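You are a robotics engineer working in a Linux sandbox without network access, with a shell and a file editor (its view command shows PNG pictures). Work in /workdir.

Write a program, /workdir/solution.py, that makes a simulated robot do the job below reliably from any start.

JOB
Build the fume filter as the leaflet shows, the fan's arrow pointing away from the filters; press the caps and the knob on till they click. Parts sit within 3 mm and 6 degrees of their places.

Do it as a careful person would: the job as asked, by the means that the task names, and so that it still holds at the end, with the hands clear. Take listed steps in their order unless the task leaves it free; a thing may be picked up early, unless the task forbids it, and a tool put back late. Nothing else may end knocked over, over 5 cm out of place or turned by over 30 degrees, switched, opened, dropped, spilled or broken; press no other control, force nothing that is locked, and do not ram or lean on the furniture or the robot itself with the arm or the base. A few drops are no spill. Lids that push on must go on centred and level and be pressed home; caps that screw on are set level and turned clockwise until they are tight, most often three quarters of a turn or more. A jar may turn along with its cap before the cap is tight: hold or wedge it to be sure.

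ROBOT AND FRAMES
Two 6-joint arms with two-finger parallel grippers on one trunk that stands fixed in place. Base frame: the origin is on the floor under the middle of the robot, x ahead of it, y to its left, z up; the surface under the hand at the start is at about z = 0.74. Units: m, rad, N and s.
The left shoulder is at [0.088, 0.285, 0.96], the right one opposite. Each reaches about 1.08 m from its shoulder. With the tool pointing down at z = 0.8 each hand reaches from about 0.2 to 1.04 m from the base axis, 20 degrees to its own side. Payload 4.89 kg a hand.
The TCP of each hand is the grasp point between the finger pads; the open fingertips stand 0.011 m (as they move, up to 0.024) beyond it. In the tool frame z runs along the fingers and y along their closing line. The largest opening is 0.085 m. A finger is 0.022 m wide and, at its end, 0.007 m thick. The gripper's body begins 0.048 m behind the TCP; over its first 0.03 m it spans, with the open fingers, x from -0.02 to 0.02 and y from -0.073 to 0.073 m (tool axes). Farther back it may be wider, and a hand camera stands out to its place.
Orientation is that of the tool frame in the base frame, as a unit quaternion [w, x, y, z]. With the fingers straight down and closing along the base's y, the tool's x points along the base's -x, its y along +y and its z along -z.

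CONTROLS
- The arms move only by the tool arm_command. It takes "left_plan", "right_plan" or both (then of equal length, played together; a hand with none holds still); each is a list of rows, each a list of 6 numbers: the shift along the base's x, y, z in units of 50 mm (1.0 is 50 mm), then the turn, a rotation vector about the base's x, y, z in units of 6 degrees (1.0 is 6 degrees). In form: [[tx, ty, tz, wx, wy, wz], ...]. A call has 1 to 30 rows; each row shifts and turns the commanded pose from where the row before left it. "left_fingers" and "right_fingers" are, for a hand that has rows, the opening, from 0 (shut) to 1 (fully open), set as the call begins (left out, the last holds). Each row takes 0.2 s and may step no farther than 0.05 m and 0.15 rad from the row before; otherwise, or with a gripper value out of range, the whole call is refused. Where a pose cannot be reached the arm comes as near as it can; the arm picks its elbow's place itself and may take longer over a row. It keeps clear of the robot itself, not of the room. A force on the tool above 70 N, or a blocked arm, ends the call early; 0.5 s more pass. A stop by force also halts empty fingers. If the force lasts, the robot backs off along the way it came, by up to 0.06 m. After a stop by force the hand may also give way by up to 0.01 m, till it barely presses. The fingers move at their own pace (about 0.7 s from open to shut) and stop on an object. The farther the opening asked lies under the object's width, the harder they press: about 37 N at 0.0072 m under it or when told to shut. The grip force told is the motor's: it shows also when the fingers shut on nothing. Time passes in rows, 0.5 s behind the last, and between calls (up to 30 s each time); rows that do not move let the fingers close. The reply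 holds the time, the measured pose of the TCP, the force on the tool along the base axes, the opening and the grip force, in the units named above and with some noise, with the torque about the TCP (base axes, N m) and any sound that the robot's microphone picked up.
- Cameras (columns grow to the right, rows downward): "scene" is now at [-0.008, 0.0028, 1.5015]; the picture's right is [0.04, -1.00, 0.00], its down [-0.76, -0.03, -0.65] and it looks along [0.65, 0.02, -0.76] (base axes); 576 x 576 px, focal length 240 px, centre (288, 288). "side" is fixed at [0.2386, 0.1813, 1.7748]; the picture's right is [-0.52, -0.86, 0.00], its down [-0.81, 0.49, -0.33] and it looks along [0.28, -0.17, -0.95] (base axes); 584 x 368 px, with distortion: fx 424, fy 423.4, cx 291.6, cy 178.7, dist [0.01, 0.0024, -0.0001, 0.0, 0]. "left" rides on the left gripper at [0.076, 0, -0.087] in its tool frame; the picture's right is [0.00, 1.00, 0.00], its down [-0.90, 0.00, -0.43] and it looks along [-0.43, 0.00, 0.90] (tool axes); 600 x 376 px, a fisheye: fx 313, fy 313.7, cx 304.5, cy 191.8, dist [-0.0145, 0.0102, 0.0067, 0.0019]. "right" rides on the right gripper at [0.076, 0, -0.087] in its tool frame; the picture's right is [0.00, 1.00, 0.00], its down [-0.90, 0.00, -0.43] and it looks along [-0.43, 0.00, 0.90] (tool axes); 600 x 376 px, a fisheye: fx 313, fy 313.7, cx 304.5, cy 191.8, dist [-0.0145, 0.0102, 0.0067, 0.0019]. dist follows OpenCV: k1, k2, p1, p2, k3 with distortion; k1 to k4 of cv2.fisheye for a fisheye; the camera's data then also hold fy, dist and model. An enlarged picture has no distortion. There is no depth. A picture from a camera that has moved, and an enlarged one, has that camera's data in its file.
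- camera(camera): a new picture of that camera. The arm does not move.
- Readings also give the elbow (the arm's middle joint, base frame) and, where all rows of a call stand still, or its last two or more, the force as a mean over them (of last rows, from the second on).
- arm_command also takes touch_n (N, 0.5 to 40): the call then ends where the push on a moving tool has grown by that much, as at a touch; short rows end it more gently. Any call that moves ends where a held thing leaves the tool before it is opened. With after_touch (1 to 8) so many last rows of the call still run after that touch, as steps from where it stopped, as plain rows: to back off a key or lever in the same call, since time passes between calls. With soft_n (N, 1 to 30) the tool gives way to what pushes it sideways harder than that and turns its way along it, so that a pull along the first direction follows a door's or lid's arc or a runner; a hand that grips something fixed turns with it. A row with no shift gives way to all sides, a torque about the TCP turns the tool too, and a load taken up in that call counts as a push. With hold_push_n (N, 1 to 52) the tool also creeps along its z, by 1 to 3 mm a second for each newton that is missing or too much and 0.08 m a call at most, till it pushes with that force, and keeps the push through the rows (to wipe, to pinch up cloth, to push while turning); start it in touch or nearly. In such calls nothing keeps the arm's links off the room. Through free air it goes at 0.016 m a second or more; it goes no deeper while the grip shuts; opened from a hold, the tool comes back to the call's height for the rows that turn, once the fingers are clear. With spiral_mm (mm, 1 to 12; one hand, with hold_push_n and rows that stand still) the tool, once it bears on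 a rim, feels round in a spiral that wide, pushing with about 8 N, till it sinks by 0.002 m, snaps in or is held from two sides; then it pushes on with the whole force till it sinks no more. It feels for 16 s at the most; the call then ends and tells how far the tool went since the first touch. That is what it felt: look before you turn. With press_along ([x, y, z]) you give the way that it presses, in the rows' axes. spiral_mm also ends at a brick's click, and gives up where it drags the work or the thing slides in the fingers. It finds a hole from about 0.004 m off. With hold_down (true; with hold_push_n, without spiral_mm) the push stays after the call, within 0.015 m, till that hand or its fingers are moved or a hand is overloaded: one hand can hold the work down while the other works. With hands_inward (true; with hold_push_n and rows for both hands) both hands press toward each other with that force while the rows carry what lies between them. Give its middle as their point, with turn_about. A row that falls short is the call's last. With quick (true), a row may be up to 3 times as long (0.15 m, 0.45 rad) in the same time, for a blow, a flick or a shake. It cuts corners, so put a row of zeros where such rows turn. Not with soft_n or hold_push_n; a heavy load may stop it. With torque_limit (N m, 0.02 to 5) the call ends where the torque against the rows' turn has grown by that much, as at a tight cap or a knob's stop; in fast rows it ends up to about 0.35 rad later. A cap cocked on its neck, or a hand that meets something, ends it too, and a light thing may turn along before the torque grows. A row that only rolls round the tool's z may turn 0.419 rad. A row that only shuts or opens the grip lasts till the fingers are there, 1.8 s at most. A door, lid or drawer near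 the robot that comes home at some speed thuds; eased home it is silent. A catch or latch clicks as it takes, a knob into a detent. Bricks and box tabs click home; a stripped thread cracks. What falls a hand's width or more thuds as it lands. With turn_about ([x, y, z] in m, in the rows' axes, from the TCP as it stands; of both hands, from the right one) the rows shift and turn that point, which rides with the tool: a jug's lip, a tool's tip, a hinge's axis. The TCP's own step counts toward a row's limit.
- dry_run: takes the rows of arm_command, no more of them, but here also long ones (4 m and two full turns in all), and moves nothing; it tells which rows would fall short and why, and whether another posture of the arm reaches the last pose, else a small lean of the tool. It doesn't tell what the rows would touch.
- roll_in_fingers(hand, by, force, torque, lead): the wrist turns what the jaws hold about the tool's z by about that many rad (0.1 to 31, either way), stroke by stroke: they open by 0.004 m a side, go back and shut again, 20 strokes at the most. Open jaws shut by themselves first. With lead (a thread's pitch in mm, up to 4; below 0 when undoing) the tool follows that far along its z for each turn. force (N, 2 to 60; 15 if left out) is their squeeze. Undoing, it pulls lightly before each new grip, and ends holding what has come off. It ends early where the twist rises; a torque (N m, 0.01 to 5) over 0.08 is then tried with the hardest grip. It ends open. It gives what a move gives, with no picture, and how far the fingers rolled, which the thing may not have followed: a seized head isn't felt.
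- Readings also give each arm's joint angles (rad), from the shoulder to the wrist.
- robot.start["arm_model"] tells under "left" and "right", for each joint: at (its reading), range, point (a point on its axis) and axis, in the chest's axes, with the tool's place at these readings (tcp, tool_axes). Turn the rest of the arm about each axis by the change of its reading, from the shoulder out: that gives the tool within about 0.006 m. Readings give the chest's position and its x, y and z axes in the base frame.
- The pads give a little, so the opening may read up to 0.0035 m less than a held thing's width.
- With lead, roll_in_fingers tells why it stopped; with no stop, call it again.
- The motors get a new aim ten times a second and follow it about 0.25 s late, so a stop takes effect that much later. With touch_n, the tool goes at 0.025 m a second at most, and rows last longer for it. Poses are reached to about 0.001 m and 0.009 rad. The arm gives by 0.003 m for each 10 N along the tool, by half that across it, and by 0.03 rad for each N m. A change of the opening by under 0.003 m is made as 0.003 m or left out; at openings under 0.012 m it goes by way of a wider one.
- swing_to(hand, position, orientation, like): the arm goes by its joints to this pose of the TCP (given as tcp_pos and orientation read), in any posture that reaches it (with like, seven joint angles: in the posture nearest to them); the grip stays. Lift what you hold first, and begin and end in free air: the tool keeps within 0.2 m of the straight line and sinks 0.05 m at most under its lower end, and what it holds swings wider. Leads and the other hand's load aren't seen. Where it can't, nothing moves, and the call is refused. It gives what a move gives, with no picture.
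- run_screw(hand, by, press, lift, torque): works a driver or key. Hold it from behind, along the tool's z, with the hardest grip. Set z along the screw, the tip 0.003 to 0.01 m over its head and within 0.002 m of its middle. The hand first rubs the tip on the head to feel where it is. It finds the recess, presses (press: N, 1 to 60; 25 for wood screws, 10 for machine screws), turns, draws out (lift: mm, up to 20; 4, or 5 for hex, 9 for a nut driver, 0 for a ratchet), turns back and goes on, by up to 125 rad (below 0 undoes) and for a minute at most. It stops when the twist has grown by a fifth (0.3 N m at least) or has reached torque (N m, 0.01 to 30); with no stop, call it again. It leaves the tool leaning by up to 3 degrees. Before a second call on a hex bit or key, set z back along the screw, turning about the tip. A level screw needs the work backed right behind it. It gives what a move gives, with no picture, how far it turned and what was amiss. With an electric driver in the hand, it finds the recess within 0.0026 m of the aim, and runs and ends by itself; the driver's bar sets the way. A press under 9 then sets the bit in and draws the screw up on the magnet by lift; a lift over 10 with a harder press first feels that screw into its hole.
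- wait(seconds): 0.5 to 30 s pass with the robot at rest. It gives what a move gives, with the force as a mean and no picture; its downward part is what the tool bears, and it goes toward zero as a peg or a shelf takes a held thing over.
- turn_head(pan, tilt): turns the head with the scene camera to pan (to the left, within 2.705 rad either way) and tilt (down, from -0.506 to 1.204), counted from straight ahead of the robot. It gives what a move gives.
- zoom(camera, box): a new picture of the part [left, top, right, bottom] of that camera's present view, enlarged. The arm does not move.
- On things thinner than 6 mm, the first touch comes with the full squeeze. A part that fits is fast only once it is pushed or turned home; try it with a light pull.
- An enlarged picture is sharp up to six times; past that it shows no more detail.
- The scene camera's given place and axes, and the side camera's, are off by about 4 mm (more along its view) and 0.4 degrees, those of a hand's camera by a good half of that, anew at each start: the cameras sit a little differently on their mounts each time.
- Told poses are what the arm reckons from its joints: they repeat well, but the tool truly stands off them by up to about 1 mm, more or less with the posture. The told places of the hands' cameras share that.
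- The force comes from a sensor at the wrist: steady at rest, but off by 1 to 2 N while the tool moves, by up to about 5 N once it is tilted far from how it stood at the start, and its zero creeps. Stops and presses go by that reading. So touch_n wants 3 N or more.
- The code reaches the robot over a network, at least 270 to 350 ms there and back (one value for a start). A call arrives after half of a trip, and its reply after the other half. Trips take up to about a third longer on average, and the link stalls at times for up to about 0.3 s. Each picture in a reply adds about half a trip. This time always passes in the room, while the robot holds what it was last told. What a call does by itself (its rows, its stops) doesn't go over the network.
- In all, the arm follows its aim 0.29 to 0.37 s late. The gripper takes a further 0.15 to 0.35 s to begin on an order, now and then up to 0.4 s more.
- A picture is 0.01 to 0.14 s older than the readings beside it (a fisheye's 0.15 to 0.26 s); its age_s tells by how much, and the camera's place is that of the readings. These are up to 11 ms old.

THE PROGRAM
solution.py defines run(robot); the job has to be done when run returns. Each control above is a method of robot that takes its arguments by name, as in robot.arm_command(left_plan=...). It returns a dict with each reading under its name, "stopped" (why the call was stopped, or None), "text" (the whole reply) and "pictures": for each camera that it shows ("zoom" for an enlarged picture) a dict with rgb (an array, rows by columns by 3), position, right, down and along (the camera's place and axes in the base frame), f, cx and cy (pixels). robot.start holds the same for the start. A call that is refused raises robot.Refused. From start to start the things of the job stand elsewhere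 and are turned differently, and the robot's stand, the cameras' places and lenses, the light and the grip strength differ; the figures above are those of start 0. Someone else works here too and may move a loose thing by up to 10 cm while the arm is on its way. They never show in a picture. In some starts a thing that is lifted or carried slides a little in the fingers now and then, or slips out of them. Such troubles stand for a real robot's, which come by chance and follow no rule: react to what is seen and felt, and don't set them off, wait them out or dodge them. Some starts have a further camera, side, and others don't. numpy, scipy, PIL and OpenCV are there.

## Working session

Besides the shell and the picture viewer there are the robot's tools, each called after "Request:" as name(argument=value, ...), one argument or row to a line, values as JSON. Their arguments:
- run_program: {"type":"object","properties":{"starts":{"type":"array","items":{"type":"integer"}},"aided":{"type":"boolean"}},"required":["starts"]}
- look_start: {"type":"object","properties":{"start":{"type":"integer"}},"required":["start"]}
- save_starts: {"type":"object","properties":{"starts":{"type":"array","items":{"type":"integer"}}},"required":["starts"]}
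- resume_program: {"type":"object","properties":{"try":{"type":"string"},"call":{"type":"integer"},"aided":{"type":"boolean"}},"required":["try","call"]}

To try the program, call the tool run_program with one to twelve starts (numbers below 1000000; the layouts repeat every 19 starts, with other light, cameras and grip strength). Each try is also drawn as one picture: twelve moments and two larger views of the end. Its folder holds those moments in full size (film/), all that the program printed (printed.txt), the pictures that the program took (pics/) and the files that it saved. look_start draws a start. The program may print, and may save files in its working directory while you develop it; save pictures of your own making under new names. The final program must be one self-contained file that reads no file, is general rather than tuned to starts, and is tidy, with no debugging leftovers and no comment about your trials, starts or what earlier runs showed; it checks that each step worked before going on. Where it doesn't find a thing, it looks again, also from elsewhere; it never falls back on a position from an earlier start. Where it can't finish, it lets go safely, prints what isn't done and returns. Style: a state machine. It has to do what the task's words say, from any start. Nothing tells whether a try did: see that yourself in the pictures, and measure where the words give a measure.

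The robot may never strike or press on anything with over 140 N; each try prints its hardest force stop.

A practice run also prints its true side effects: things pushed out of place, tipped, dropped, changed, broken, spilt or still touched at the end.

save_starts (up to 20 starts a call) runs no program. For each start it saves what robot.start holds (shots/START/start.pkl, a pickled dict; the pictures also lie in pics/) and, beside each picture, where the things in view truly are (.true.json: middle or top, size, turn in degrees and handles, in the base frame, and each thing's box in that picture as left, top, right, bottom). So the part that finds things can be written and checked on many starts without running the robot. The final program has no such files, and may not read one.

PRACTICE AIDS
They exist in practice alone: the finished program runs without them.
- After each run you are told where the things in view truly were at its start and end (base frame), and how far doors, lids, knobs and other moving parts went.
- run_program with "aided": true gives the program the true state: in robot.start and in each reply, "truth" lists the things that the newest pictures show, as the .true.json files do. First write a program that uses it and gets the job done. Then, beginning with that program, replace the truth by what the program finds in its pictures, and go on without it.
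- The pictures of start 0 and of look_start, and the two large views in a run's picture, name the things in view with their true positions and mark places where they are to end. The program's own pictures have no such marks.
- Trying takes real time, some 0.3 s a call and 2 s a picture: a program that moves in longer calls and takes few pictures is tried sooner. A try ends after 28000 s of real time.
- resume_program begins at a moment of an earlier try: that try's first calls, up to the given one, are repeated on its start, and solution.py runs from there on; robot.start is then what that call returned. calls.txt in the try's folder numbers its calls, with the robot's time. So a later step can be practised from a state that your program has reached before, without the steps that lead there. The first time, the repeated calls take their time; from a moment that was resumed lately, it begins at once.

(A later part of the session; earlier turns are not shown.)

```bash
cd /workdir && python3 dev/sum.py 020
```

```text
020_start171 19 built #610 1565s cpu211
   3 post #127: a.86 r0 thud RECOVER#135height 123.6 at [ 581. -251. 916. -0. 1. 101.] SEARCH#136 a.86 r0 h0.2 c.83
   5 filter #197: a.98 l10H RECOVER#206height -1.1 at [ 763. 355. 790. -121. -13. -121.] SEARCH#207 a.97 l10H HAND_OVER#221 h0.3 c.97
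   9 grille #325: a.92 l0 RECOVER#336height 36.8 at [507. 232. 829. 0. -0. 90.] SEARCH#337 a.91 l0 h0.4 c.98
   14 cap #489: a.94 a.18 l0 SEARCH#499 a.87 a.17 l0 snap h-2.9
   15 cap #527: a.91 a.17 l0 snap h-2.5
   16 cap #547: a.76 a.16 l10 snap h-5.4
   17 cap #569: a.98 a.22 l20 snap h-2.7
   18 knob #590: a.12 a.16 l10 snap h-4.3
020_start174 7 built #441 1516s cpu472
   7 cassette #233: a.82 l0DRAG SHOVE#238 SEARCH#240 a.95 l0DRAG SHOVE#250 SEARCH#252 a.94 l0DRAG SHOVE#262 SEARCH#264 a.82 l0DRAG SHOVE#274 SEARCH#276 a.78 l0DRAG SHOVE#286 SEARCH#288 a.95 l0DRAG SHOVE#298 SEARCH#300 a.94 l0DRAG SHOVE#311 SEARCH#313 a.80 l0PUSH SHOVE#324 SEARCH#327 a.94 l0DRAG SHOVE#338 SEARCH#340 a.92 l0DRAG SHOVE#352 SEARCH#354 a.81 l0DRAG SHOVE#365 SEARCH#367 a.95 l0DRAG SHOVE#377 SEARCH#379 a.79 l0DRAG SHOVE#389 SEARCH#391 a.88 l0PUSH SHOVE#401 SEARCH#404 a.95 l0DRAG SHOVE#415 SEARCH#417 a.95 l0DRAG SHOVE#427 SEARCH#429 a.76 l0DRAG SHOVE#439
020_start176 19 built #572 1403s cpu129
   2 post #100: a.84 r0 RECOVER#109height 36.9 at [ 746. -228. 830. -0. 0. 81.] SEARCH#110 a.80 r0 h0.9 c.83
   4 screen #170: a.96 l10 slid(0.67>0.96 x1 z4 r-0) h-0.1 c.96
   7 cassette #245: a.93 l0 slid(0.65>0.94 x1 z5 r0) h-0.2 c.96
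   12 window #383: a.82 r0 slid(0.42>0.61 x0 z4 r2) h17.5 c.77
   13 lid #418: a.95 r0 RECOVER#428height -45.1 at [ 638. -376. 803. 0. 0. -91.] SEARCH#429 a.96 r0 h-0.2 c.93
   14 cap #458: a.00 a.19 l10 snap h-3.7
   15 cap #479: a.93 a.18 l0 snap h-2.3
   16 cap #504: a.83 a.16 l0 snap h-2.5
   17 cap #523: SEARCH#523 a.82 a.16 l0 snap h-3.0
   18 knob #550: a.90 a.14 l10 snap h-3.3
020_start177 19 built #596 1544s cpu146
   5 filter #186: a.85 l20 RECOVER#195height 37.5 at [ 856. 199. 829. -129. 126. 0.] SEARCH#196 a.86 l20 slid(0.39>0.85 x2 z5 r-0) h-0.2 c.94
   11 window #361: a.81 r10 RECOVER#370height 36.8 at [ 897. -425. 829. 0. -0. 3.] SEARCH#371 a.87 r10 h20.4 c.73
   12 window #407: a.78 r0 RECOVER#417height 37.5 at [ 845. -427. 829. 0. 0. 3.] SEARCH#418 a.87 r0 h20.0 c.84
   14 cap #489: a.91 a.18 l20 snap h-0.9
   15 cap #510: a.83 a.16 r0 snap h-1.8
   16 cap #532: a.83 a.16 l0 snap h-0.2
   17 cap #553: a.81 a.16 r10 snap h-2.4
   18 knob #575: a.92 a.15 r10 snap h-4.3
020_start178 19 built #537 1352s cpu127
   2 post #97: a.85 r0 slid(0.35>0.81 x0 z14 r0) h0.6 c.81
   4 screen #147: a.95 l0 slid(0.74>0.98 x-1 z4 r-0) h-0.5 c.95
   5 filter #173: a.71 l0H HAND_OVER#180 slid(0.82>0.93 x-1 z-2 r2) h-0.5 c.96
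   13 lid #397: a.96 r0 slid(0.44>0.89 x-0 z5 r-0) h-0.2 c.93
   14 cap #425: a.88 a.17 r0 snap h-1.2
   15 cap #449: a.00 a.19 l10 snap h-1.8
   16 cap #470: a.94 a.18 l10 snap h-2.3
   17 cap #491: SEARCH#491 a.95 a.17 l0 snap h-1.8
   18 knob #517: a.81 a.14 l10 snap h-5.3
020_start181 3 built #216 610s cpu159
   2 post #99: a.78 r0 RECOVER#106height 34.4 at [ 690. -188. 828. -0. 0. 82.] SEARCH#107 a.80 r0 h0.3 c.76
   3 post #139: a.85 r0 MISS 111.0 FIND_BASE#164 thud RECOVER#165height 128.1 at [ 683. -179. 921. 1. -179. -1.] SEARCH#166 a.55 r10 slid(0.54>0.88 x-0 z-5 r-4) FIND_BASE#182 thud RECOVER#183height 124.0 at [ 683. -215. 917. -3. -3. 90.] SEARCH#184 SEARCH#190 a.82 l8 FIND_BASE#207
020_start182 19 built #667 1672s cpu192
   2 post #98: a.84 r0 thud RECOVER#106height 122.7 at [586. 133. 916. -0. 0. 85.] SEARCH#107 a.72 r14H HAND_OVER#122 slid(0.74>0.84 x0 z20 r0) h1.0 c.83
   3 post #153: a.83 r0 RECOVER#163height 37.3 at [ 649. -181. 830. -0. -0. 80.] SEARCH#164 a.83 r0 h0.9 c.83
   7 cassette #270: a.95 l0 RECOVER#280height 124.0 at [606. 177. 916. 0. -0. 87.] SEARCH#281 a.81 l0DRAG SHOVE#292 SEARCH#294 a.91 l34H HAND_OVER#307 slid(0.75>0.96 x0 z4 r-1) h-0.1 c.98
   8 fan #342: a.96 l0 slid(0.56>0.93 x-0 z4 r0) h0.1 c.95
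   13 lid #486: a.97 r0 RECOVER#497height -44.9 at [ 536. -268. 803. -0. 0. -91.] SEARCH#498 a.97 r0 h-0.7 c.95
   14 cap #528: a.92 a.17 l0 RECOVER#538height -51.4 at [505. 317. 796. -0. 0. -1.] SEARCH#539 a.84 a.16 l0 snap h-1.7
   15 cap #566: a.83 a.16 l0 snap h-1.4
   16 cap #586: a.93 a.19 l0 snap h-1.0
   17 cap #609: a.96 a.19 l0 snap h-0.8
   18 knob #630: a.05 a.22 l10 RECOVER#639height 27.6 at [458. 193. 798. -0. -0. 15.] SEARCH#640 a.97 a.19 l10 snap h-3.8
020_start185 19 built #589 1472s cpu139
   6 cassette #209: a.95 l0 RECOVER#218height 36.8 at [662. 326. 828. 0. -0. 90.] SEARCH#219 a.95 l0 h0.1 c.97
   13 lid #420: a.96 r0 RECOVER#431height -45.4 at [ 630. -368. 803. 0. 0. 85.] SEARCH#432 a.96 r0 h-0.2 c.93
   14 cap #461: a.88 a.17 r10 snap h-2.3
   15 cap #483: a.88 a.17 l0 SEARCH#494 a.83 a.16 l0 snap h-2.5
   16 cap #522: a.93 a.17 l10 snap h-3.0
   17 cap #544: a.91 a.19 l0 snap h-3.6
   18 knob #565: a.93 a.17 l0 snap h-4.9
020_start187 19 built #628 1585s cpu169
   5 filter #179: a.92 l6 RECOVER#189height 125.7 at [ 715. 129. 917. 2. 4. 24.] SEARCH#190 a.98 l15H HAND_OVER#203 h0.1 c.95
   10 grille #337: a.93 l0 RECOVER#347height 36.8 at [744. 422. 829. 0. -0. 90.] SEARCH#348 a.92 l0 h0.1 c.99
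   14 cap #472: a.82 a.16 l0 snap h-3.2
   15 cap #492: a.93 a.18 l0 snap h-2.6
   16 cap #514: a.90 a.19 l0 snap h-1.5
   17 cap #541: a.90 a.15 l45> a.07 a.72 l0> a.02 a.16 l45> slid(0.84>0.91 x-3 z1 r0) a.86 a.16 l10 snap h-2.2
   18 knob #609: a.83 a.17 l10 snap h-4.3
020_start188 19 built #640 1597s cpu186
   0 post #0: a.84 l10 RECOVER#54height 36.7 at [ 745. -162. 830. 0. -0. 80.] SEARCH#55 a.85 l10 h0.3 c.77
   1 post #90: a.79 r0 RECOVER#98height 37.4 at [ 740. -281. 831. 0. -0. 94.] SEARCH#99 a.82 r0 h0.3 c.75
   5 filter #211: a.98 l10H HAND_OVER#218 slid(0.86>0.92 x1 z-1 r-2) h-0.9 c.96
   7 cassette #275: a.95 l0 RECOVER#285height 124.2 at [771. 74. 916. -0. 0. -21.] SEARCH#286 a.95 l5 h-0.5 c.96
   14 cap #486: a.94 a.19 l0 snap h-3.1
   15 cap #506: a.83 a.17 l0 snap h-2.2
   16 cap #528: a.90 a.17 l45> RECOVER#539height -50.7 at [ 777. 341. 796. 0. 0. 90.] SEARCH#540 a.85 a.17 l0 snap h-1.6
   17 cap #568: a.90 a.18 l45> a.94 a.19 l0 snap h-2.6
   18 knob #605: a.95 a.13 r10 slid(0.58>0.74 x-1 z-2 r-2) h-2.7 c.65 PRESS#632 c.68
020_start189 19 built #587 1405s cpu156
   7 cassette #230: a.95 l0 RECOVER#239height 37.4 at [710. 473. 829. -0. 0. 90.] SEARCH#240 a.95 l0 h0.3 c.96
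   14 cap #444: a.94 a.19 l10 snap h-2.3
   15 cap #466: a.85 a.17 l0 snap h-3.6
   16 cap #487: a.85 a.16 l0 slid(0.24>0.79 x-3 z0 r0) snap h-4.5
   17 cap #508: a.01 a.00 SEARCH#510 a.84 a.12 l45> a.08 a.14 l45> slid(0.41>0.84 x2 z1 r0) a.84 a.16 l0 snap h-2.9
   18 knob #566: a.90 a.14 l10 snap h-4.0
020_start190 19 built #575 1430s cpu137
   2 post #107: a.84 r0 slid(0.74>0.83 x-0 z3 r-0) h0.6 c.79
   5 filter #198: a.98 l20H HAND_OVER#205 h-0.1 c.97
   13 lid #423: a.98 r0 RECOVER#433height -45.2 at [ 468. -273. 803. -0. -0. 90.] SEARCH#434 a.97 r0 h-0.3 c.93
   14 cap #466: a.94 a.18 l0 snap h-2.7
   15 cap #488: a.92 a.18 l0 snap h-2.5
   16 cap #509: a.76 a.16 l10 snap h-3.7
   17 cap #530: a.95 a.22 l20 snap h-2.9
   18 knob #555: a.05 a.16 l10 snap h-4.2
```

```bash
cd /workdir && wc -l dev/src/* && cat dev/src/50_task.py
```

```text
   146 dev/src/00_geometry.py
   191 dev/src/10_models.py
   228 dev/src/20_vision.py
   356 dev/src/25_search.py
   212 dev/src/30_arm.py
   299 dev/src/40_plan.py
   609 dev/src/50_task.py
   120 dev/src/90_debug.py
  2161 total
# ---------------------------------------------------------------- the job

# How far (mm) a part sinks from its first contact to its seat.
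SLOT = 8
ENTRY = {POST: ROD_TOP - PLATE, SCREEN: SLOT, PLEATED: SLOT, CARBON: SLOT, FAN: SLOT, GRILLE: POST_TOP - PLATE, WINDOW: POST_TOP - PLATE,
         LID: ROD_TOP - POST_TOP, CAP: ROD_TOP - LID_TOP, KNOB: SHAFT_TOP - COLLAR_TOP}
# Where a held part leaves its place in view (mm): away from the camera, to the side, and above its first contact.
VANTAGE = {WINDOW: (0, 40, 20), LID: (0, 110, 25), CAP: (0, 0, 30), KNOB: (0, 0, 30)}
SEARCH_ORDER = (FAN, CARBON, SCREEN, LID, GRILLE, POST, PLEATED, WINDOW, CAP, KNOB)
SEATED, SQUARE = 2.5 * MM, np.radians(4)
MOST_VISITS = 30


class GiveUp(Exception):
    """The job can't be finished."""


class Job:
    """The state machine: each state is a method that does its part of the work and returns the next state."""

    def __init__(self, robot):
        self.robot = robot
        self.head, self.arms = Camera(), [Arm(robot, "left"), Arm(robot, "right")]
        self.arm, self.base, self.move, self.held, self.last_seen = self.arms[0], None, None, None, None
        self.leaflet, self.trays, self.loose, self.built, self.barred, self.shoves, self.phantoms = [], [], [], [], [], [], []
        self.steps, self.visits, self.clutter = list(STEPS), Counter(), np.zeros((0, 3))
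        self.ready, self.doubt, self.sweeps, self.fumbles, self.misses = False, 6, 0, 0, 0

    def run(self):
        state = self.find_base
        while state:
            try:
                state = self.enter(state)
            except Slipped:
                state = self.recover
            except (GiveUp, self.robot.Refused) as reason:
                print(f"Stopped: {reason}.")
                state = None if state == self.finish else self.finish
        print("Not done: " + ", ".join(shape.name for shape, _ in self.steps) if self.steps else "The fume filter is built.")

    def enter(self, state):
        self.visits[state] += 1
        if self.visits[state] > MOST_VISITS * (1 + (state == self.choose)):
            raise GiveUp(f"no headway with the {self.shape.name}")
        return state()

    # ---- what is known about the table

    @property
    def shape(self):
        return self.steps[0][0]

    @property
    def part(self):
        return self.move.part

    @property
    def seat(self):
        return self.base @ self.steps[0][1]

    def boxes(self, but=None):
        """Everything that stands on the table and the trays."""
        built = BASE.boxes + [b for shape, T in self.built for b in placed(T, shape.boxes)]
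        return placed(self.base, built) + self.leaflet + [b for part in self.loose if part is not but for b in part.boxes]

    def screens(self, but=None):
        """Everything that can't be seen through."""
        loose = [b for part in self.loose if part is not but and part.shape is not WINDOW for b in part.boxes]
        return placed(self.base, assembly([step for step in self.built if step is not but]).boxes) + self.leaflet + loose

    def strays(self):
        """The loose parts that lie on the base."""
        return [part for part in self.loose if distance(core(part.shape, part.pose), placed(self.base, OVER_BASE)) < 0]

    def plausible(self, shape, T, slack):
        """Whether a part can be there: not inside something else, not in the air, and not where a closer look has shown none."""
        solids = [(B, half) for B, half in self.boxes() + self.trays if half.min() > 2 * MM and half is not RIBS[1]]
        gap, ground = distance(core(shape, T), solids), RAIL_TOP if shape.folds else TABLE_Z + TRAY
        borne = gap < 12 * MM + slack or bottom(shape, T) < ground + 4 * MM + slack
        denied = [same(shape, T, K, 0.01, 0.14 if shape.folds else 0.2) for other, K in self.phantoms if other is shape and near(T, K, 0.012, np.pi)]
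        return gap > -slack and borne and len(denied) < 3 and not any(denied)

    def areas(self):
        return [self.base[:3, 3] + d for d in ([-0.02, 0.31, 0], [-0.02, -0.31, 0], [-0.05, 0, 0])]

    def free_spot(self, part):
        """The roomiest place on the bare table between the base and the robot."""
        spots = [np.r_[self.base[:2, 3] + [x, y], TABLE_Z] for x in (-0.19, -0.18, -0.17) for y in (0, -0.025, 0.025, -0.05, 0.05, -0.08, 0.08)]
        return max(spots, key=lambda spot: distance(spot[None] + 0.01 * Z, self.boxes(part) + self.trays, 0.07))

    def planner(self, part):
        wanted = part.shape is self.shape and all(stray is part for stray in self.strays())
        return Planner(part, self.seat if wanted else None, self.arms, self.boxes(part) + self.trays, self.clutter, self.barred)

    def easiest(self, parts):
        """The easiest move for one of these parts: straight to its place, else in stages; one that can't be taken is shoved."""
        planners = sorted(map(self.planner, parts), key=lambda planner: planner.direct.cost + 3 * (planner.part.merit < SURE))
        for planner in planners:
            if self.fumbles % 4 < 2 or planner.part.pose[2, 3] - bottom(planner.shape, planner.part.pose) > 0.035:
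                move = planner.direct if planner.direct.cost < 4.5 else planner.staged(self.free_spot(planner.part))
                if np.isfinite(move.cost):
                    return move
        return min((planner.shoved(self.free_spot(planner.part), self.shoves) for planner in planners), key=lambda move: move.cost)

    def bar(self, tool):
        self.barred.append(tool)
        self.fumbles += 1

    def target(self):
        """Where the held part belongs, turned as planned. A panel belongs between its two posts, wherever they stand."""
        at = self.steps[0][1]
        if self.shape in (GRILLE, WINDOW):
            posts = sorted((T for shape, T in self.built if shape is POST), key=lambda T: abs((T[:3, 3] - at[:3, 3]) @ at[:3, 0]))
            a, b = (mouth(T, at[:3, 3]) for T in posts[:2])
            line = level(a - b) * np.sign((a - b) @ at[:3, 1])
            at = pose(np.r_[(a + b)[:2] / 2, at[2, 3]], turn(swing(at[:3, 1], line)) @ at[:3, :3])
        return closest(self.shape, self.base @ at, self.move.goal)

    def height(self):
        """How far the held part is above its seat."""
        return (self.arm.pose @ self.held)[2, 3] - self.seat[2, 3]

    # ---- looking

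    def use(self, arm):
        for other in self.arms:
            if other is not arm:
                other.park()
        self.arm = arm

    def views(self, centre, reach, variant=0):
        """Pictures of an area from three sides."""
        self.use(self.arms[int(centre[1] < self.base[1, 3])])
        target, pictures = np.r_[centre[:2], TABLE_Z + 0.04], []
        for d in ([-0.16, -0.17 * self.arm.side, 0.4], [0, 0, 0.42], [-0.16, 0.17 * self.arm.side, 0.4]):
            d = turn(0.7 * variant * Z) @ d * (0.55 + 1.8 * reach)
            self.arm.travel(self.arm.facing(target, target + d), FULL_OPENING)
            pictures.append(self.arm.look(target + reach * np.array([X, -X, Y, -Y])))
        return pictures

    def recheck(self, shape, T, pictures, others):
        """Where a part is now that was at T; None if the pictures give a good view of that place and don't show it."""
        if views_of(shape, T, pictures, others) < 1.5:
            return T
        now, merit = sight(shape, T, pictures, (2, 2, 1, 3, 3, 3), others)
        return now if merit > SURE else T if merit > 0.7 * SEEN else None

    def take_stock(self, pictures, centre, reach):
        """Follows the parts that were pushed, forgets those that are gone, and looks around a point for the missing ones."""
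        for part in list(self.loose):
            T = self.recheck(part.shape, part.pose, pictures, self.screens(part))
            if T is None:
                self.loose.remove(part)
            elif not near(T, part.pose, 2 * MM, 0.03):
                part.pose = rested(part.shape, T)
        low, high = centre[:2] - reach, np.minimum(centre[:2] + reach, self.base[:2, 3] + [0.28, 1])
        floors = [(TABLE_Z + height, low, high) for height in (TRAY, 0)]
        low, high = np.maximum(low, self.base[:2, 3] - 0.14), np.minimum(high, self.base[:2, 3] + 0.14)
        if self.ready and (low < high).all():
            tops = {20} | {LID_TOP if self.shape in (CAP, KNOB) else POST_TOP - 1 for shape, _ in self.built if shape is not POST}
            floors += [(TABLE_Z + top * MM, low, high) for top in tops]
        self.find_missing(Survey(pictures, floors, self.plausible))

    def find_missing(self, survey):
        for shape in SEARCH_ORDER:
            known = sum(part.shape is shape for part in self.loose)
            missing = sum(step[0] is shape for step in self.steps) - known
            if missing > 0:
                self.loose += survey.find(shape, missing, self.screens(), self.ready, self.ready and shape is self.shape and not known)

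    def undo_knocked(self, pictures):
        """Takes the steps up again whose filters or fan no longer stand in their slots."""
        for step in [step for step in reversed(self.built) if ENTRY[step[0]] == SLOT]:
            shape, seat = step[0], self.base @ step[1]
            T = self.recheck(shape, seat, pictures, self.screens(step))
            if T is None or not near(T, seat, SEATED + MM, SQUARE * 1.25):
                self.built = [other for other in self.built if other is not step]
                self.steps.insert(0, min(STEPS, key=lambda nominal: np.linalg.norm(nominal[1][:3, 3] - step[1][:3, 3])))

    def measure_base(self, pictures, spread, others=()):
        """Tells whether the base is about where it was. A fainter match will do once the head has seen it there twice."""
        T, support = fit(assembly(self.built), self.base, pictures, (spread, spread, 0.7, 0.05, 0.05, spread / 2.5), others)
        found = support > (0.45 if self.visits[self.find_base] < 2 else 0.36)
        if found:
            self.base = pose(T[:3, 3], turn(heading(T[:3, 0]) * Z))
        return found

    def side_view(self):
        """A picture of the window's place from the other hand, whose camera is put right by the base in it."""
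        other, middle = self.arms[self.arm is self.arms[0]], self.seat[:3, 3] + 0.05 * Z
        ways = [np.array([-np.cos(a), other.side * np.sin(a), 0]) for a in np.radians([50, 35, 65, 90])]
        way = max(ways, key=lambda way: min(abs(way @ self.seat[:3, 0]), 0.6))
        view = other.facing(middle, middle + 0.33 * way + 0.21 * Z)
        if not near(other.pose, view, 0.02, 0.1):
            other.travel(view, FULL_OPENING)
        picture = other.look(corners(placed(self.base, [box(-115, 115, -65, 65, 0, 200)])))
        picture.blockers += placed(self.arm.pose, gripper_boxes(self.arm.opening))
        T, support = fit(assembly(self.built), self.base, [picture], (2, 2, 2, 0.05, 0.05, 0.2))
        if support > 0.45:
            picture.told = self.base @ inverse(T) @ picture.told
        return picture

    def look_at_load(self):
        return self.arm.look(apply(self.arm.pose, corners(self.arm.load)), 0.012)

    def measure_held(self, pictures, may_have_slid=True):
        """Corrects the held part's pose in the hand, by much only where the pictures or a miss show that it slid."""
        shape, start, axes, others = self.part.shape, self.arm.pose @ self.held, self.arm.pose[:3, :3], self.screens()
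        T, support = fit(shape, start, pictures, (0.6, 0.35, 0.5, 0.35, 0.4, 0.2), others, axes)
        for drop in (0, 7 * MM, 14 * MM) if may_have_slid else ():
            slid, better = fit(shape, shifted(start, -drop * Z), pictures, (4, 0.35, 4, 0.35, 4, 0.3), others, axes)
            if better > max(support + (0.01 if self.misses % 2 else 0.06), 0.45):
                T, support = slid, better
        self.held = inverse(self.arm.pose) @ T
        self.arm.load = placed(self.held, shape.boxes)

    def look_past(self, spread, close):
        """Measures the held part and the base in the same view. A window, seen edge on, needs the other hand's view too."""
        arm, shape = self.arm, self.shape
        opening = corners([(shifted(self.seat, (ENTRY[shape] * MM - shape.half[2]) * Z), shape.half * [1, 1, 0])])
        pictures = [self.look_at_load(), arm.look(opening, 0.06)]
        found = self.measure_base(pictures, spread, placed(arm.pose, arm.load))
        if shape is not WINDOW:
            self.measure_held(pictures[:1])
        elif close and found:
            self.measure_held([pictures[0], self.side_view()])
        return found

    def vantage(self, height):
        """The tool's pose for looking past the held part at its place."""
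        back, aside, _ = VANTAGE.get(self.shape, (20, 0, 0))
        tool = self.target() @ inverse(self.held)
        across = tool[:3, 1] * np.sign(tool[:3, 1] @ (self.arm.shoulder - tool[:3, 3]))
        return shifted(tool, height * Z + (aside * level(across) - back * level(tool[:3, 0])) * MM)

    # ---- states

    def find_base(self):
        """Looks from the head for the base, with whatever stands on it, and for the leaflet behind it."""
        for arm in self.arms:
            if arm.load:
                arm.travel(arm.aloft(pose(self.areas()[arm.side < 0], arm.pose[:3, :3])))
            else:
                arm.park()
        found = False
        for pan, tilt in ((0, 0.8), (0.25, 0.8), (-0.25, 0.8), (0, 1.0)):
            self.robot.turn_head(pan=pan, tilt=tilt)
            data = self.robot.zoom(camera="scene", box=[168, 158, 408, 398])["pictures"]["zoom"]
            pictures = [Picture(data, self.head, [])]
            starts = [K @ inverse(at) for shape, at in [(BASE, np.eye(4))] + self.built if shape in (BASE, LID)
                      for _, T in likely_places(shape, np.eye(3), TABLE_Z + bottom(shape, at), pictures, (0.4, -0.4), (1.1, 0.4), count=4)
                      for K in alike(shape, T)]
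            fits = [fit(assembly(self.built), T, pictures, (5, 5, 0.1, 0.1, 0.1, 3)) for T in starts]
            T, support = max(fits, key=lambda fitted: fitted[1], default=(None, 0))
            if support > 0.5:
                self.base = self.base if self.ready and near(T, self.base, 0.012, 0.04) else T
                self.doubt, found = 12, True
                if not self.ready:
                    balance(self.head, pictures, T)
                    self.leaflet = find_leaflet(Picture(data, self.head, []), T[:2, 3])
                if self.ready or self.leaflet:
                    break
        if not found:
            raise GiveUp("the base can't be seen")
        return self.carry if self.arm.load else self.choose if self.ready else self.get_ready

    def get_ready(self):
        """Calibrates each hand's camera on the base and surveys the table."""
< truncated lines 278-333 >
...f.search

    def search(self):
        """Looks for the next part: first where it was last, then all over the table, each time from other sides."""
        if self.last_seen is not None:
            centre, reach, variant, self.last_seen = self.last_seen, 0.16, 0, None
        else:
            centre = self.areas()[(self.sweeps + (self.shape in (POST, WINDOW, LID))) % 3]
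            reach, variant = 0.25, (1, -1, 0)[self.sweeps // 3 % 3]
            self.sweeps += 1
            if self.sweeps % 3 == 0:
                self.phantoms = []
        pictures = self.views(centre, reach, variant)
        if np.linalg.norm(centre[:2] - self.base[:2, 3]) < 0.15:
            if not self.measure_base(pictures, 5):
                self.last_seen = centre
                return self.find_base
            self.undo_knocked(pictures)
            T, merit = sight(self.shape, self.seat, pictures, (0.6, 0.6, 0.3, 0.4, 0.4, 1), self.screens())
            if self.shape.folds and merit > 0.75 and near(T, self.seat, SEATED, SQUARE) and not self.strays():
                return self.tick_off(T)
        self.take_stock(pictures, centre, 1.2 * reach)
        return self.choose

    def inspect(self):
        """Looks at the part and what stands around it from just above, and plans anew. The hands change only once."""
        arm, part = self.arm, self.part
        tool = self.move.start @ self.move.grasp.tool
        arm.travel(arm.aloft(shifted(tool, max(CARRY_Z - tool[2, 3] + 0.03, 0.06) / tool[2, 2] * tool[:3, 2])), FULL_OPENING)
        pictures, spread = [arm.look(corners(part.boxes), 0.03)], (4, 4, 1, 1.5, 1.5, 4) if part.merit > SURE else (4, 4, 2, 3, 3, 4)
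        T, part.merit = sight(part.shape, part.pose, pictures, spread, self.screens(part))
        if not part.shape.folds:
            reverse, merit = sight(part.shape, part.pose @ pose(R=turn(np.pi * X)), pictures, spread, self.screens(part))
            T, part.merit = (reverse, merit) if merit > part.merit + 0.15 else (T, part.merit)
        if part.merit < SEEN + 0.05:
            return self.doubt_part()
        part.pose = rested(part.shape, T)
        self.clutter = np.vstack([self.clutter, find_clutter(pictures[0], part.pose, self.trays, self.boxes())])
        move = self.easiest([part])
        if move.arm is not arm and part.inspector not in (None, arm):
            move = self.move
            move.start = closest(part.shape, part.pose, move.start)
        self.move, part.inspector = move, arm
        return self.approach if move.arm is arm and np.isfinite(move.cost) else self.choose

    def approach(self):
        """Lowers the fingers to the part by feel."""
        arm, grasp = self.arm, self.move.grasp
        tool = self.move.start @ grasp.tool
        above, up = arm.hover(tool), upward(tool)
        arrived = arm.travel(above, grasp.opening)
        if arrived:
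            arm.settle(above, np.zeros(3), 0.005, 0.6 * MM, 0.012)
            if arm.shift((tool[2, 3] - arm.pose[2, 3]) / up[2] * up, 0.004, touch_n=5):
                arm.shift(1.5 * MM * up)
        if not arrived or arm.pose[2, 3] - tool[2, 3] > max(0.4 * grasp.depth, 2.5 * MM):
            self.bar(tool)
            arm.shift(0.04 * up)
            return self.choose
        return self.grip if grasp.width else self.shove

    def shove(self):
        """Slides the part along under the shut fingertips or in front of them."""
        arm, way = self.arm, (self.move.goal - self.move.start)[:3, 3]
        self.shoves.append(self.move)
        self.fumbles = 0
        if self.move.grasp.depth:
            arm.play([STILL] * 4 + [np.r_[way / 12, 0, 0, 0]] * 12, hold_push_n=5, press_along=[0, 0, -1])
        else:
            arm.shift(way + distance(apply(arm.pose, np.vstack(gripper_skin(0))), self.part.boxes) * level(way), 0.004, touch_n=6)
            arm.shift(-4 * MM * level(way))
        arm.shift(0.04 * Z, 0.01)
        self.loose.remove(self.part)
        self.last_seen = self.move.goal[:3, 3]
        return self.search

    def grip(self):
        """Closes the fingers, checks the width of what they hold and lifts it, by feel where it might be fast on the base."""
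        arm, move, shape, up = self.arm, self.move, self.part.shape, upward(self.arm.pose)
        guard = {"touch_n": 5} if self.part in self.strays() else {}
        arm.fingers(0)
        self.loose.remove(self.part)
        self.last_seen, self.misses = move.start[:3, 3], 0
        self.held = squeezed(inverse(arm.pose) @ move.start)
        fast = False
        if -4 * MM < arm.opening - move.grasp.width < 2.5 * MM:
            arm.load = placed(self.held, shape.boxes)
            fast = arm.shift(0.04 * up, 0.005 if guard else 0.01, **guard)
            if not fast:
                return self.carry if move.final else self.hand_over if move.onward else self.set_down
            arm.move(move.start @ inverse(self.held))
        arm.load = []
        self.bar(arm.pose)
        arm.fingers(max(move.grasp.opening, arm.opening + 6 * MM))
        arm.shift(0.04 * up)
        return self.tick_off(move.start) if fast and near(move.start, self.seat, SEATED, np.pi) else self.search

    def hand_over(self):
        """Holds the part out in the air, where the other hand takes it with the grasp that it needs on the base."""
        giver, taker, grasp = self.arm, self.move.onward.arm, self.move.onward.grasp
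        if not giver.travel(self.move.goal @ inverse(self.held)):
            return self.put_back
        T = giver.pose @ self.held
        back = T @ grasp.tool @ pose(-0.07 * Z)
        taker.move(back @ pose(-0.08 * Z), back, opening=FULL_OPENING)
        pictures = [self.look_at_load(), taker.look(corners(placed(T, self.shape.boxes)), 0.02)]
        for picture, arm in zip(pictures, (taker, giver)):
            picture.blockers += placed(arm.pose, gripper_boxes(arm.opening))
        seen, support = fit(self.shape, T, pictures, (4, 4, 4, 4, 4, 4))
        T = seen if support > 0.4 else T
        back = T @ grasp.tool @ pose(-0.05 * Z)
        taker.move(back, opening=grasp.opening + 0.008)
        taker.settle(back, np.zeros(3), 0, 0.4 * MM, 0.012)
        if not taker.shift(difference(T @ grasp.tool, taker.pose)[:3], 0.004, touch_n=5):
            taker.fingers(0)
        taken = -4 * MM < taker.opening - grasp.width < 2.5 * MM
        leaving = giver if taken else taker
        if taken:
            self.arm, self.move, self.held = taker, self.move.onward, squeezed(inverse(taker.pose) @ T)
            giver.load, taker.load = [], placed(self.held, self.shape.boxes)
            standing = alike(self.shape, pose(self.free_spot(None) + self.shape.half[2] * Z))
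            self.move.start = min(standing, key=lambda T: np.linalg.norm(difference(T @ grasp.tool, taker.rest)[3:]))
        leaving.fingers(leaving.opening + 0.014)
        leaving.shift(-0.08 * leaving.pose[:3, 2], 0.02)
        leaving.park()
        return self.carry if taken else self.put_back

    def set_down(self):
        """Stands the part on the table, to be taken with another grasp or by the other hand."""
        arm, move = self.arm, self.move
        self.barred.append(move.start @ move.grasp.tool)
        arm.travel(arm.aloft(move.goal @ inverse(self.held)))
        self.measure_held([self.look_at_load()], self.part.shape is not WINDOW)
        above = shifted(move.goal, 0.028 * Z) @ inverse(self.held)
        arm.travel(above)
        arm.settle(above, self.held[:3, 3], 0.005, 0.5 * MM, 0.012)
        arm.shift(-0.036 * Z, 0.002, touch_n=4)
        self.part.pose = landed(self.part.shape, arm.pose @ self.held)
        self.loose.append(self.part)
        arm.load = []
        arm.fingers(move.grasp.opening)
        arm.shift(0.04 * Z, 0.02)
        self.last_seen = self.seat[:3, 3] if self.misses else self.part.pose[:3, 3]
        return self.search if self.misses else self.choose

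    def put_back(self):
        """Gives up this try: the part goes to the free spot if it can stand there, else to where it was taken from."""
        move, shape, spot = self.move, self.part.shape, self.free_spot(None)
        rests = resting_poses(shape, spot)
        costs, which = hold_costs(shape, [let_go(shape, T) for T in rests], [move.grasp], self.arms, Relief(pose(spot), self.boxes() + self.trays))
        j = self.arms.index(self.arm)
        move.goal = rests[which[j, 0]] if np.isfinite(costs[j, 0]) else move.start
        return self.set_down

    def carry(self):
        """Brings the part high over its place and makes sure that the base is still there."""
        self.arm.travel(self.arm.aloft(self.vantage(0)))
        if not self.look_past(self.doubt, close=False):
            return self.find_base
        self.doubt = 6
        return self.align

    def align(self):
        """Measures once more from close by and sets the part exactly over its place."""
        arm, entry = self.arm, ENTRY[self.shape] * MM
        view = self.vantage(entry + VANTAGE.get(self.shape, (0, 0, 20))[2] * MM)
        arm.move(shifted(view, max(arm.pose[2, 3] - view[2, 3], 0) * Z), view, view)
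        if not self.look_past(1.5, close=True):
            return self.carry
        aside = turn(2.4 * self.misses * Z) @ X * 0.7 * MM * (self.misses > 1)
        goal = shifted(self.target(), (entry + 0.012) * Z + aside) @ inverse(self.held)
        arm.move(shifted(goal, (view[2, 3] - goal[2, 3]) * Z), goal, goal)
        foot = apply(self.held, -self.shape.half[2] * upper_axis(arm.pose @ self.held))
        arm.settle(goal, foot, 0.085 if ENTRY[self.shape] == SLOT else 0.008)
        return self.insert if near(arm.pose, goal, 4 * MM, 0.04) else self.put_back

    def insert(self):
        """Lowers the part into its place by feel; a cap or the knob is then pressed till it clicks."""
        arm, entry, end = self.arm, ENTRY[self.shape] * MM, -2.5 * MM
        if self.shape is WINDOW:
            tips = apply(arm.pose, gripper_skin(self.move.grasp.width)[0])[:, 2].min()
            end = self.height() - (tips - self.seat[2, 3] - WINDOW.half[2]) + 0.5 * MM
        stages = [(entry - 4 * MM, 1.5 * MM), (max(end + 4 * MM, 12 * MM), 5 * MM)] * (entry > 0.02) + [(end, 1.5 * MM)]
        arm.clicked = False
        for height, step in stages:
            if arm.shift((height - self.height()) * Z, step, touch_n=6):
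                break
        if self.shape in (CAP, KNOB):
            arm.play([STILL] * 10, hold_push_n=35, press_along=[0, 0, -1])
        highest = max(end, 0) + (10 * MM if arm.clicked or entry > 0.02 else SEATED)
        if self.height() > highest and entry < 0.02:
            self.measure_held([self.look_at_load()])
        if self.height() < highest:
            return self.release
        self.misses += 1
        arm.shift((entry + 0.015 - self.height()) * Z, 0.01)
        return self.carry if self.misses < 5 else self.put_back

    def release(self):
        self.arm.load = []
        self.arm.fingers(self.move.grasp.release)
        self.arm.shift(0.03 * Z, 0.01)
        return self.check

    def check(self):
        """Looks whether the part sits in its place, stands too high or isn't there. What has clicked needs no look."""
        arm, shape, seat = self.arm, self.shape, self.target()
        if arm.clicked and not shape.folds:
            return self.tick_off(seat)
        arm.travel(arm.aloft(shifted(seat @ self.move.grasp.tool, (0.05 + WINDOW_DROP * (shape is WINDOW)) * Z)))
        arm.fingers(FULL_OPENING)
        pictures = [arm.look(corners(placed(seat, shape.boxes)), 0.03)]
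        found = self.measure_base(pictures, 2, placed(seat, shape.boxes))
        seat, pictures = self.target(), pictures + [self.side_view() for _ in range(shape is WINDOW)]
        T, support = fit(shape, seat, pictures, (0.6, 0.6, 0.3, 0.4, 0.4, 3 if shape is POST else 0.6), self.screens())
        for rise in np.arange(0.005, min(ENTRY[shape] * MM + 0.003, 0.04), 0.01):
            high, better = fit(shape, shifted(seat, rise * Z), pictures, (1, 1, 4, 1, 1, 3), self.screens())
            if better > support + 0.06:
                T, support = high, better
        if not found or support < (0.45 if not shape.folds else 0.55 if shape is POST else 0.7):
            self.last_seen = seat[:3, 3]
            return self.search
        if near(T, seat, SEATED, SQUARE) and (shape.folds or self.visits[self.press]):
            return self.tick_off(T)
        self.part.pose = T
        if self.visits[self.press] < 2:
            return self.press
        self.loose.append(self.part)
        return self.choose

    def press(self):
        """Pushes a part that stands too high down with the shut fingers."""
        arm, shape = self.arm, self.shape
        top = self.part.pose[:3, 3] + shape.half[2] * Z
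        tool = pose(top, (self.target() @ self.move.grasp.tool)[:3, :3])
        tool = shifted(tool, (0.012 - apply(tool, gripper_skin(0)[0])[:, 2].min() + top[2]) * Z - fingertip(0) * tool[:3, 2] * [1, 1, 0])
        arm.travel(tool, 0)
        arm.shift((self.seat[2, 3] + shape.half[2] - top[2] - 0.014) * Z, 0.002, touch_n=8)
        arm.play([STILL] * 10, hold_push_n=12 if shape.folds else 45, press_along=[0, 0, -1])
        arm.shift(0.03 * Z, 0.01)
        return self.check

    def recover(self):
        """The part has slipped out: it has either dropped into its place or has to be found again."""
        fallen = self.arm.pose @ self.held
        self.last_seen, self.arm.clicked = fallen[:3, 3], False
        self.arm.shift(0.03 * Z, 0.01)
        return self.check if self.move.final and np.linalg.norm(difference(fallen, self.seat)[:2]) < 5 * MM else self.search

    def finish(self):
        """Puts down what is still held and takes the hands away."""
        if self.arm.load:
            self.put_back()()
        for arm in self.arms:
            arm.park()


def same(shape, A, B, shift, angle):
    return any(near(T, B, shift, angle) for T in alike(shape, A))


def closest(shape, A, B):
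    """Of the poses in which a shape looks as at A, the one that is turned most like B."""
    return min(alike(shape, A), key=lambda T: np.linalg.norm(difference(T, B)[3:]))


def squeezed(held):
    """A part's pose in the tool frame once the pads have centred it and turned it flat against them."""
    across = max(AXES, key=lambda axis: held[1, :3] @ axis)
    return pose(held[:3, 3] * [1, 0, 1], turn(swing(held[:3, :3] @ across, Y)) @ held[:3, :3])


def landed(shape, T):
    """Where a part comes to rest that is let go just above the table or a tray."""
    height = bottom(shape, T) - TABLE_Z
    return rested(shape, shifted(T, (TRAY * (height > TRAY - 1.5 * MM) - height) * Z))


def mouth(post, toward):
    """The upper end of the post's slot that faces a point."""
    faces = [apply(post, POST.half * (axis + upper_axis(post))) for axis in (X, -X, Y, -Y)]
    return min(faces, key=lambda face: np.linalg.norm(face - toward))


def run(robot):
    Job(robot).run()
```

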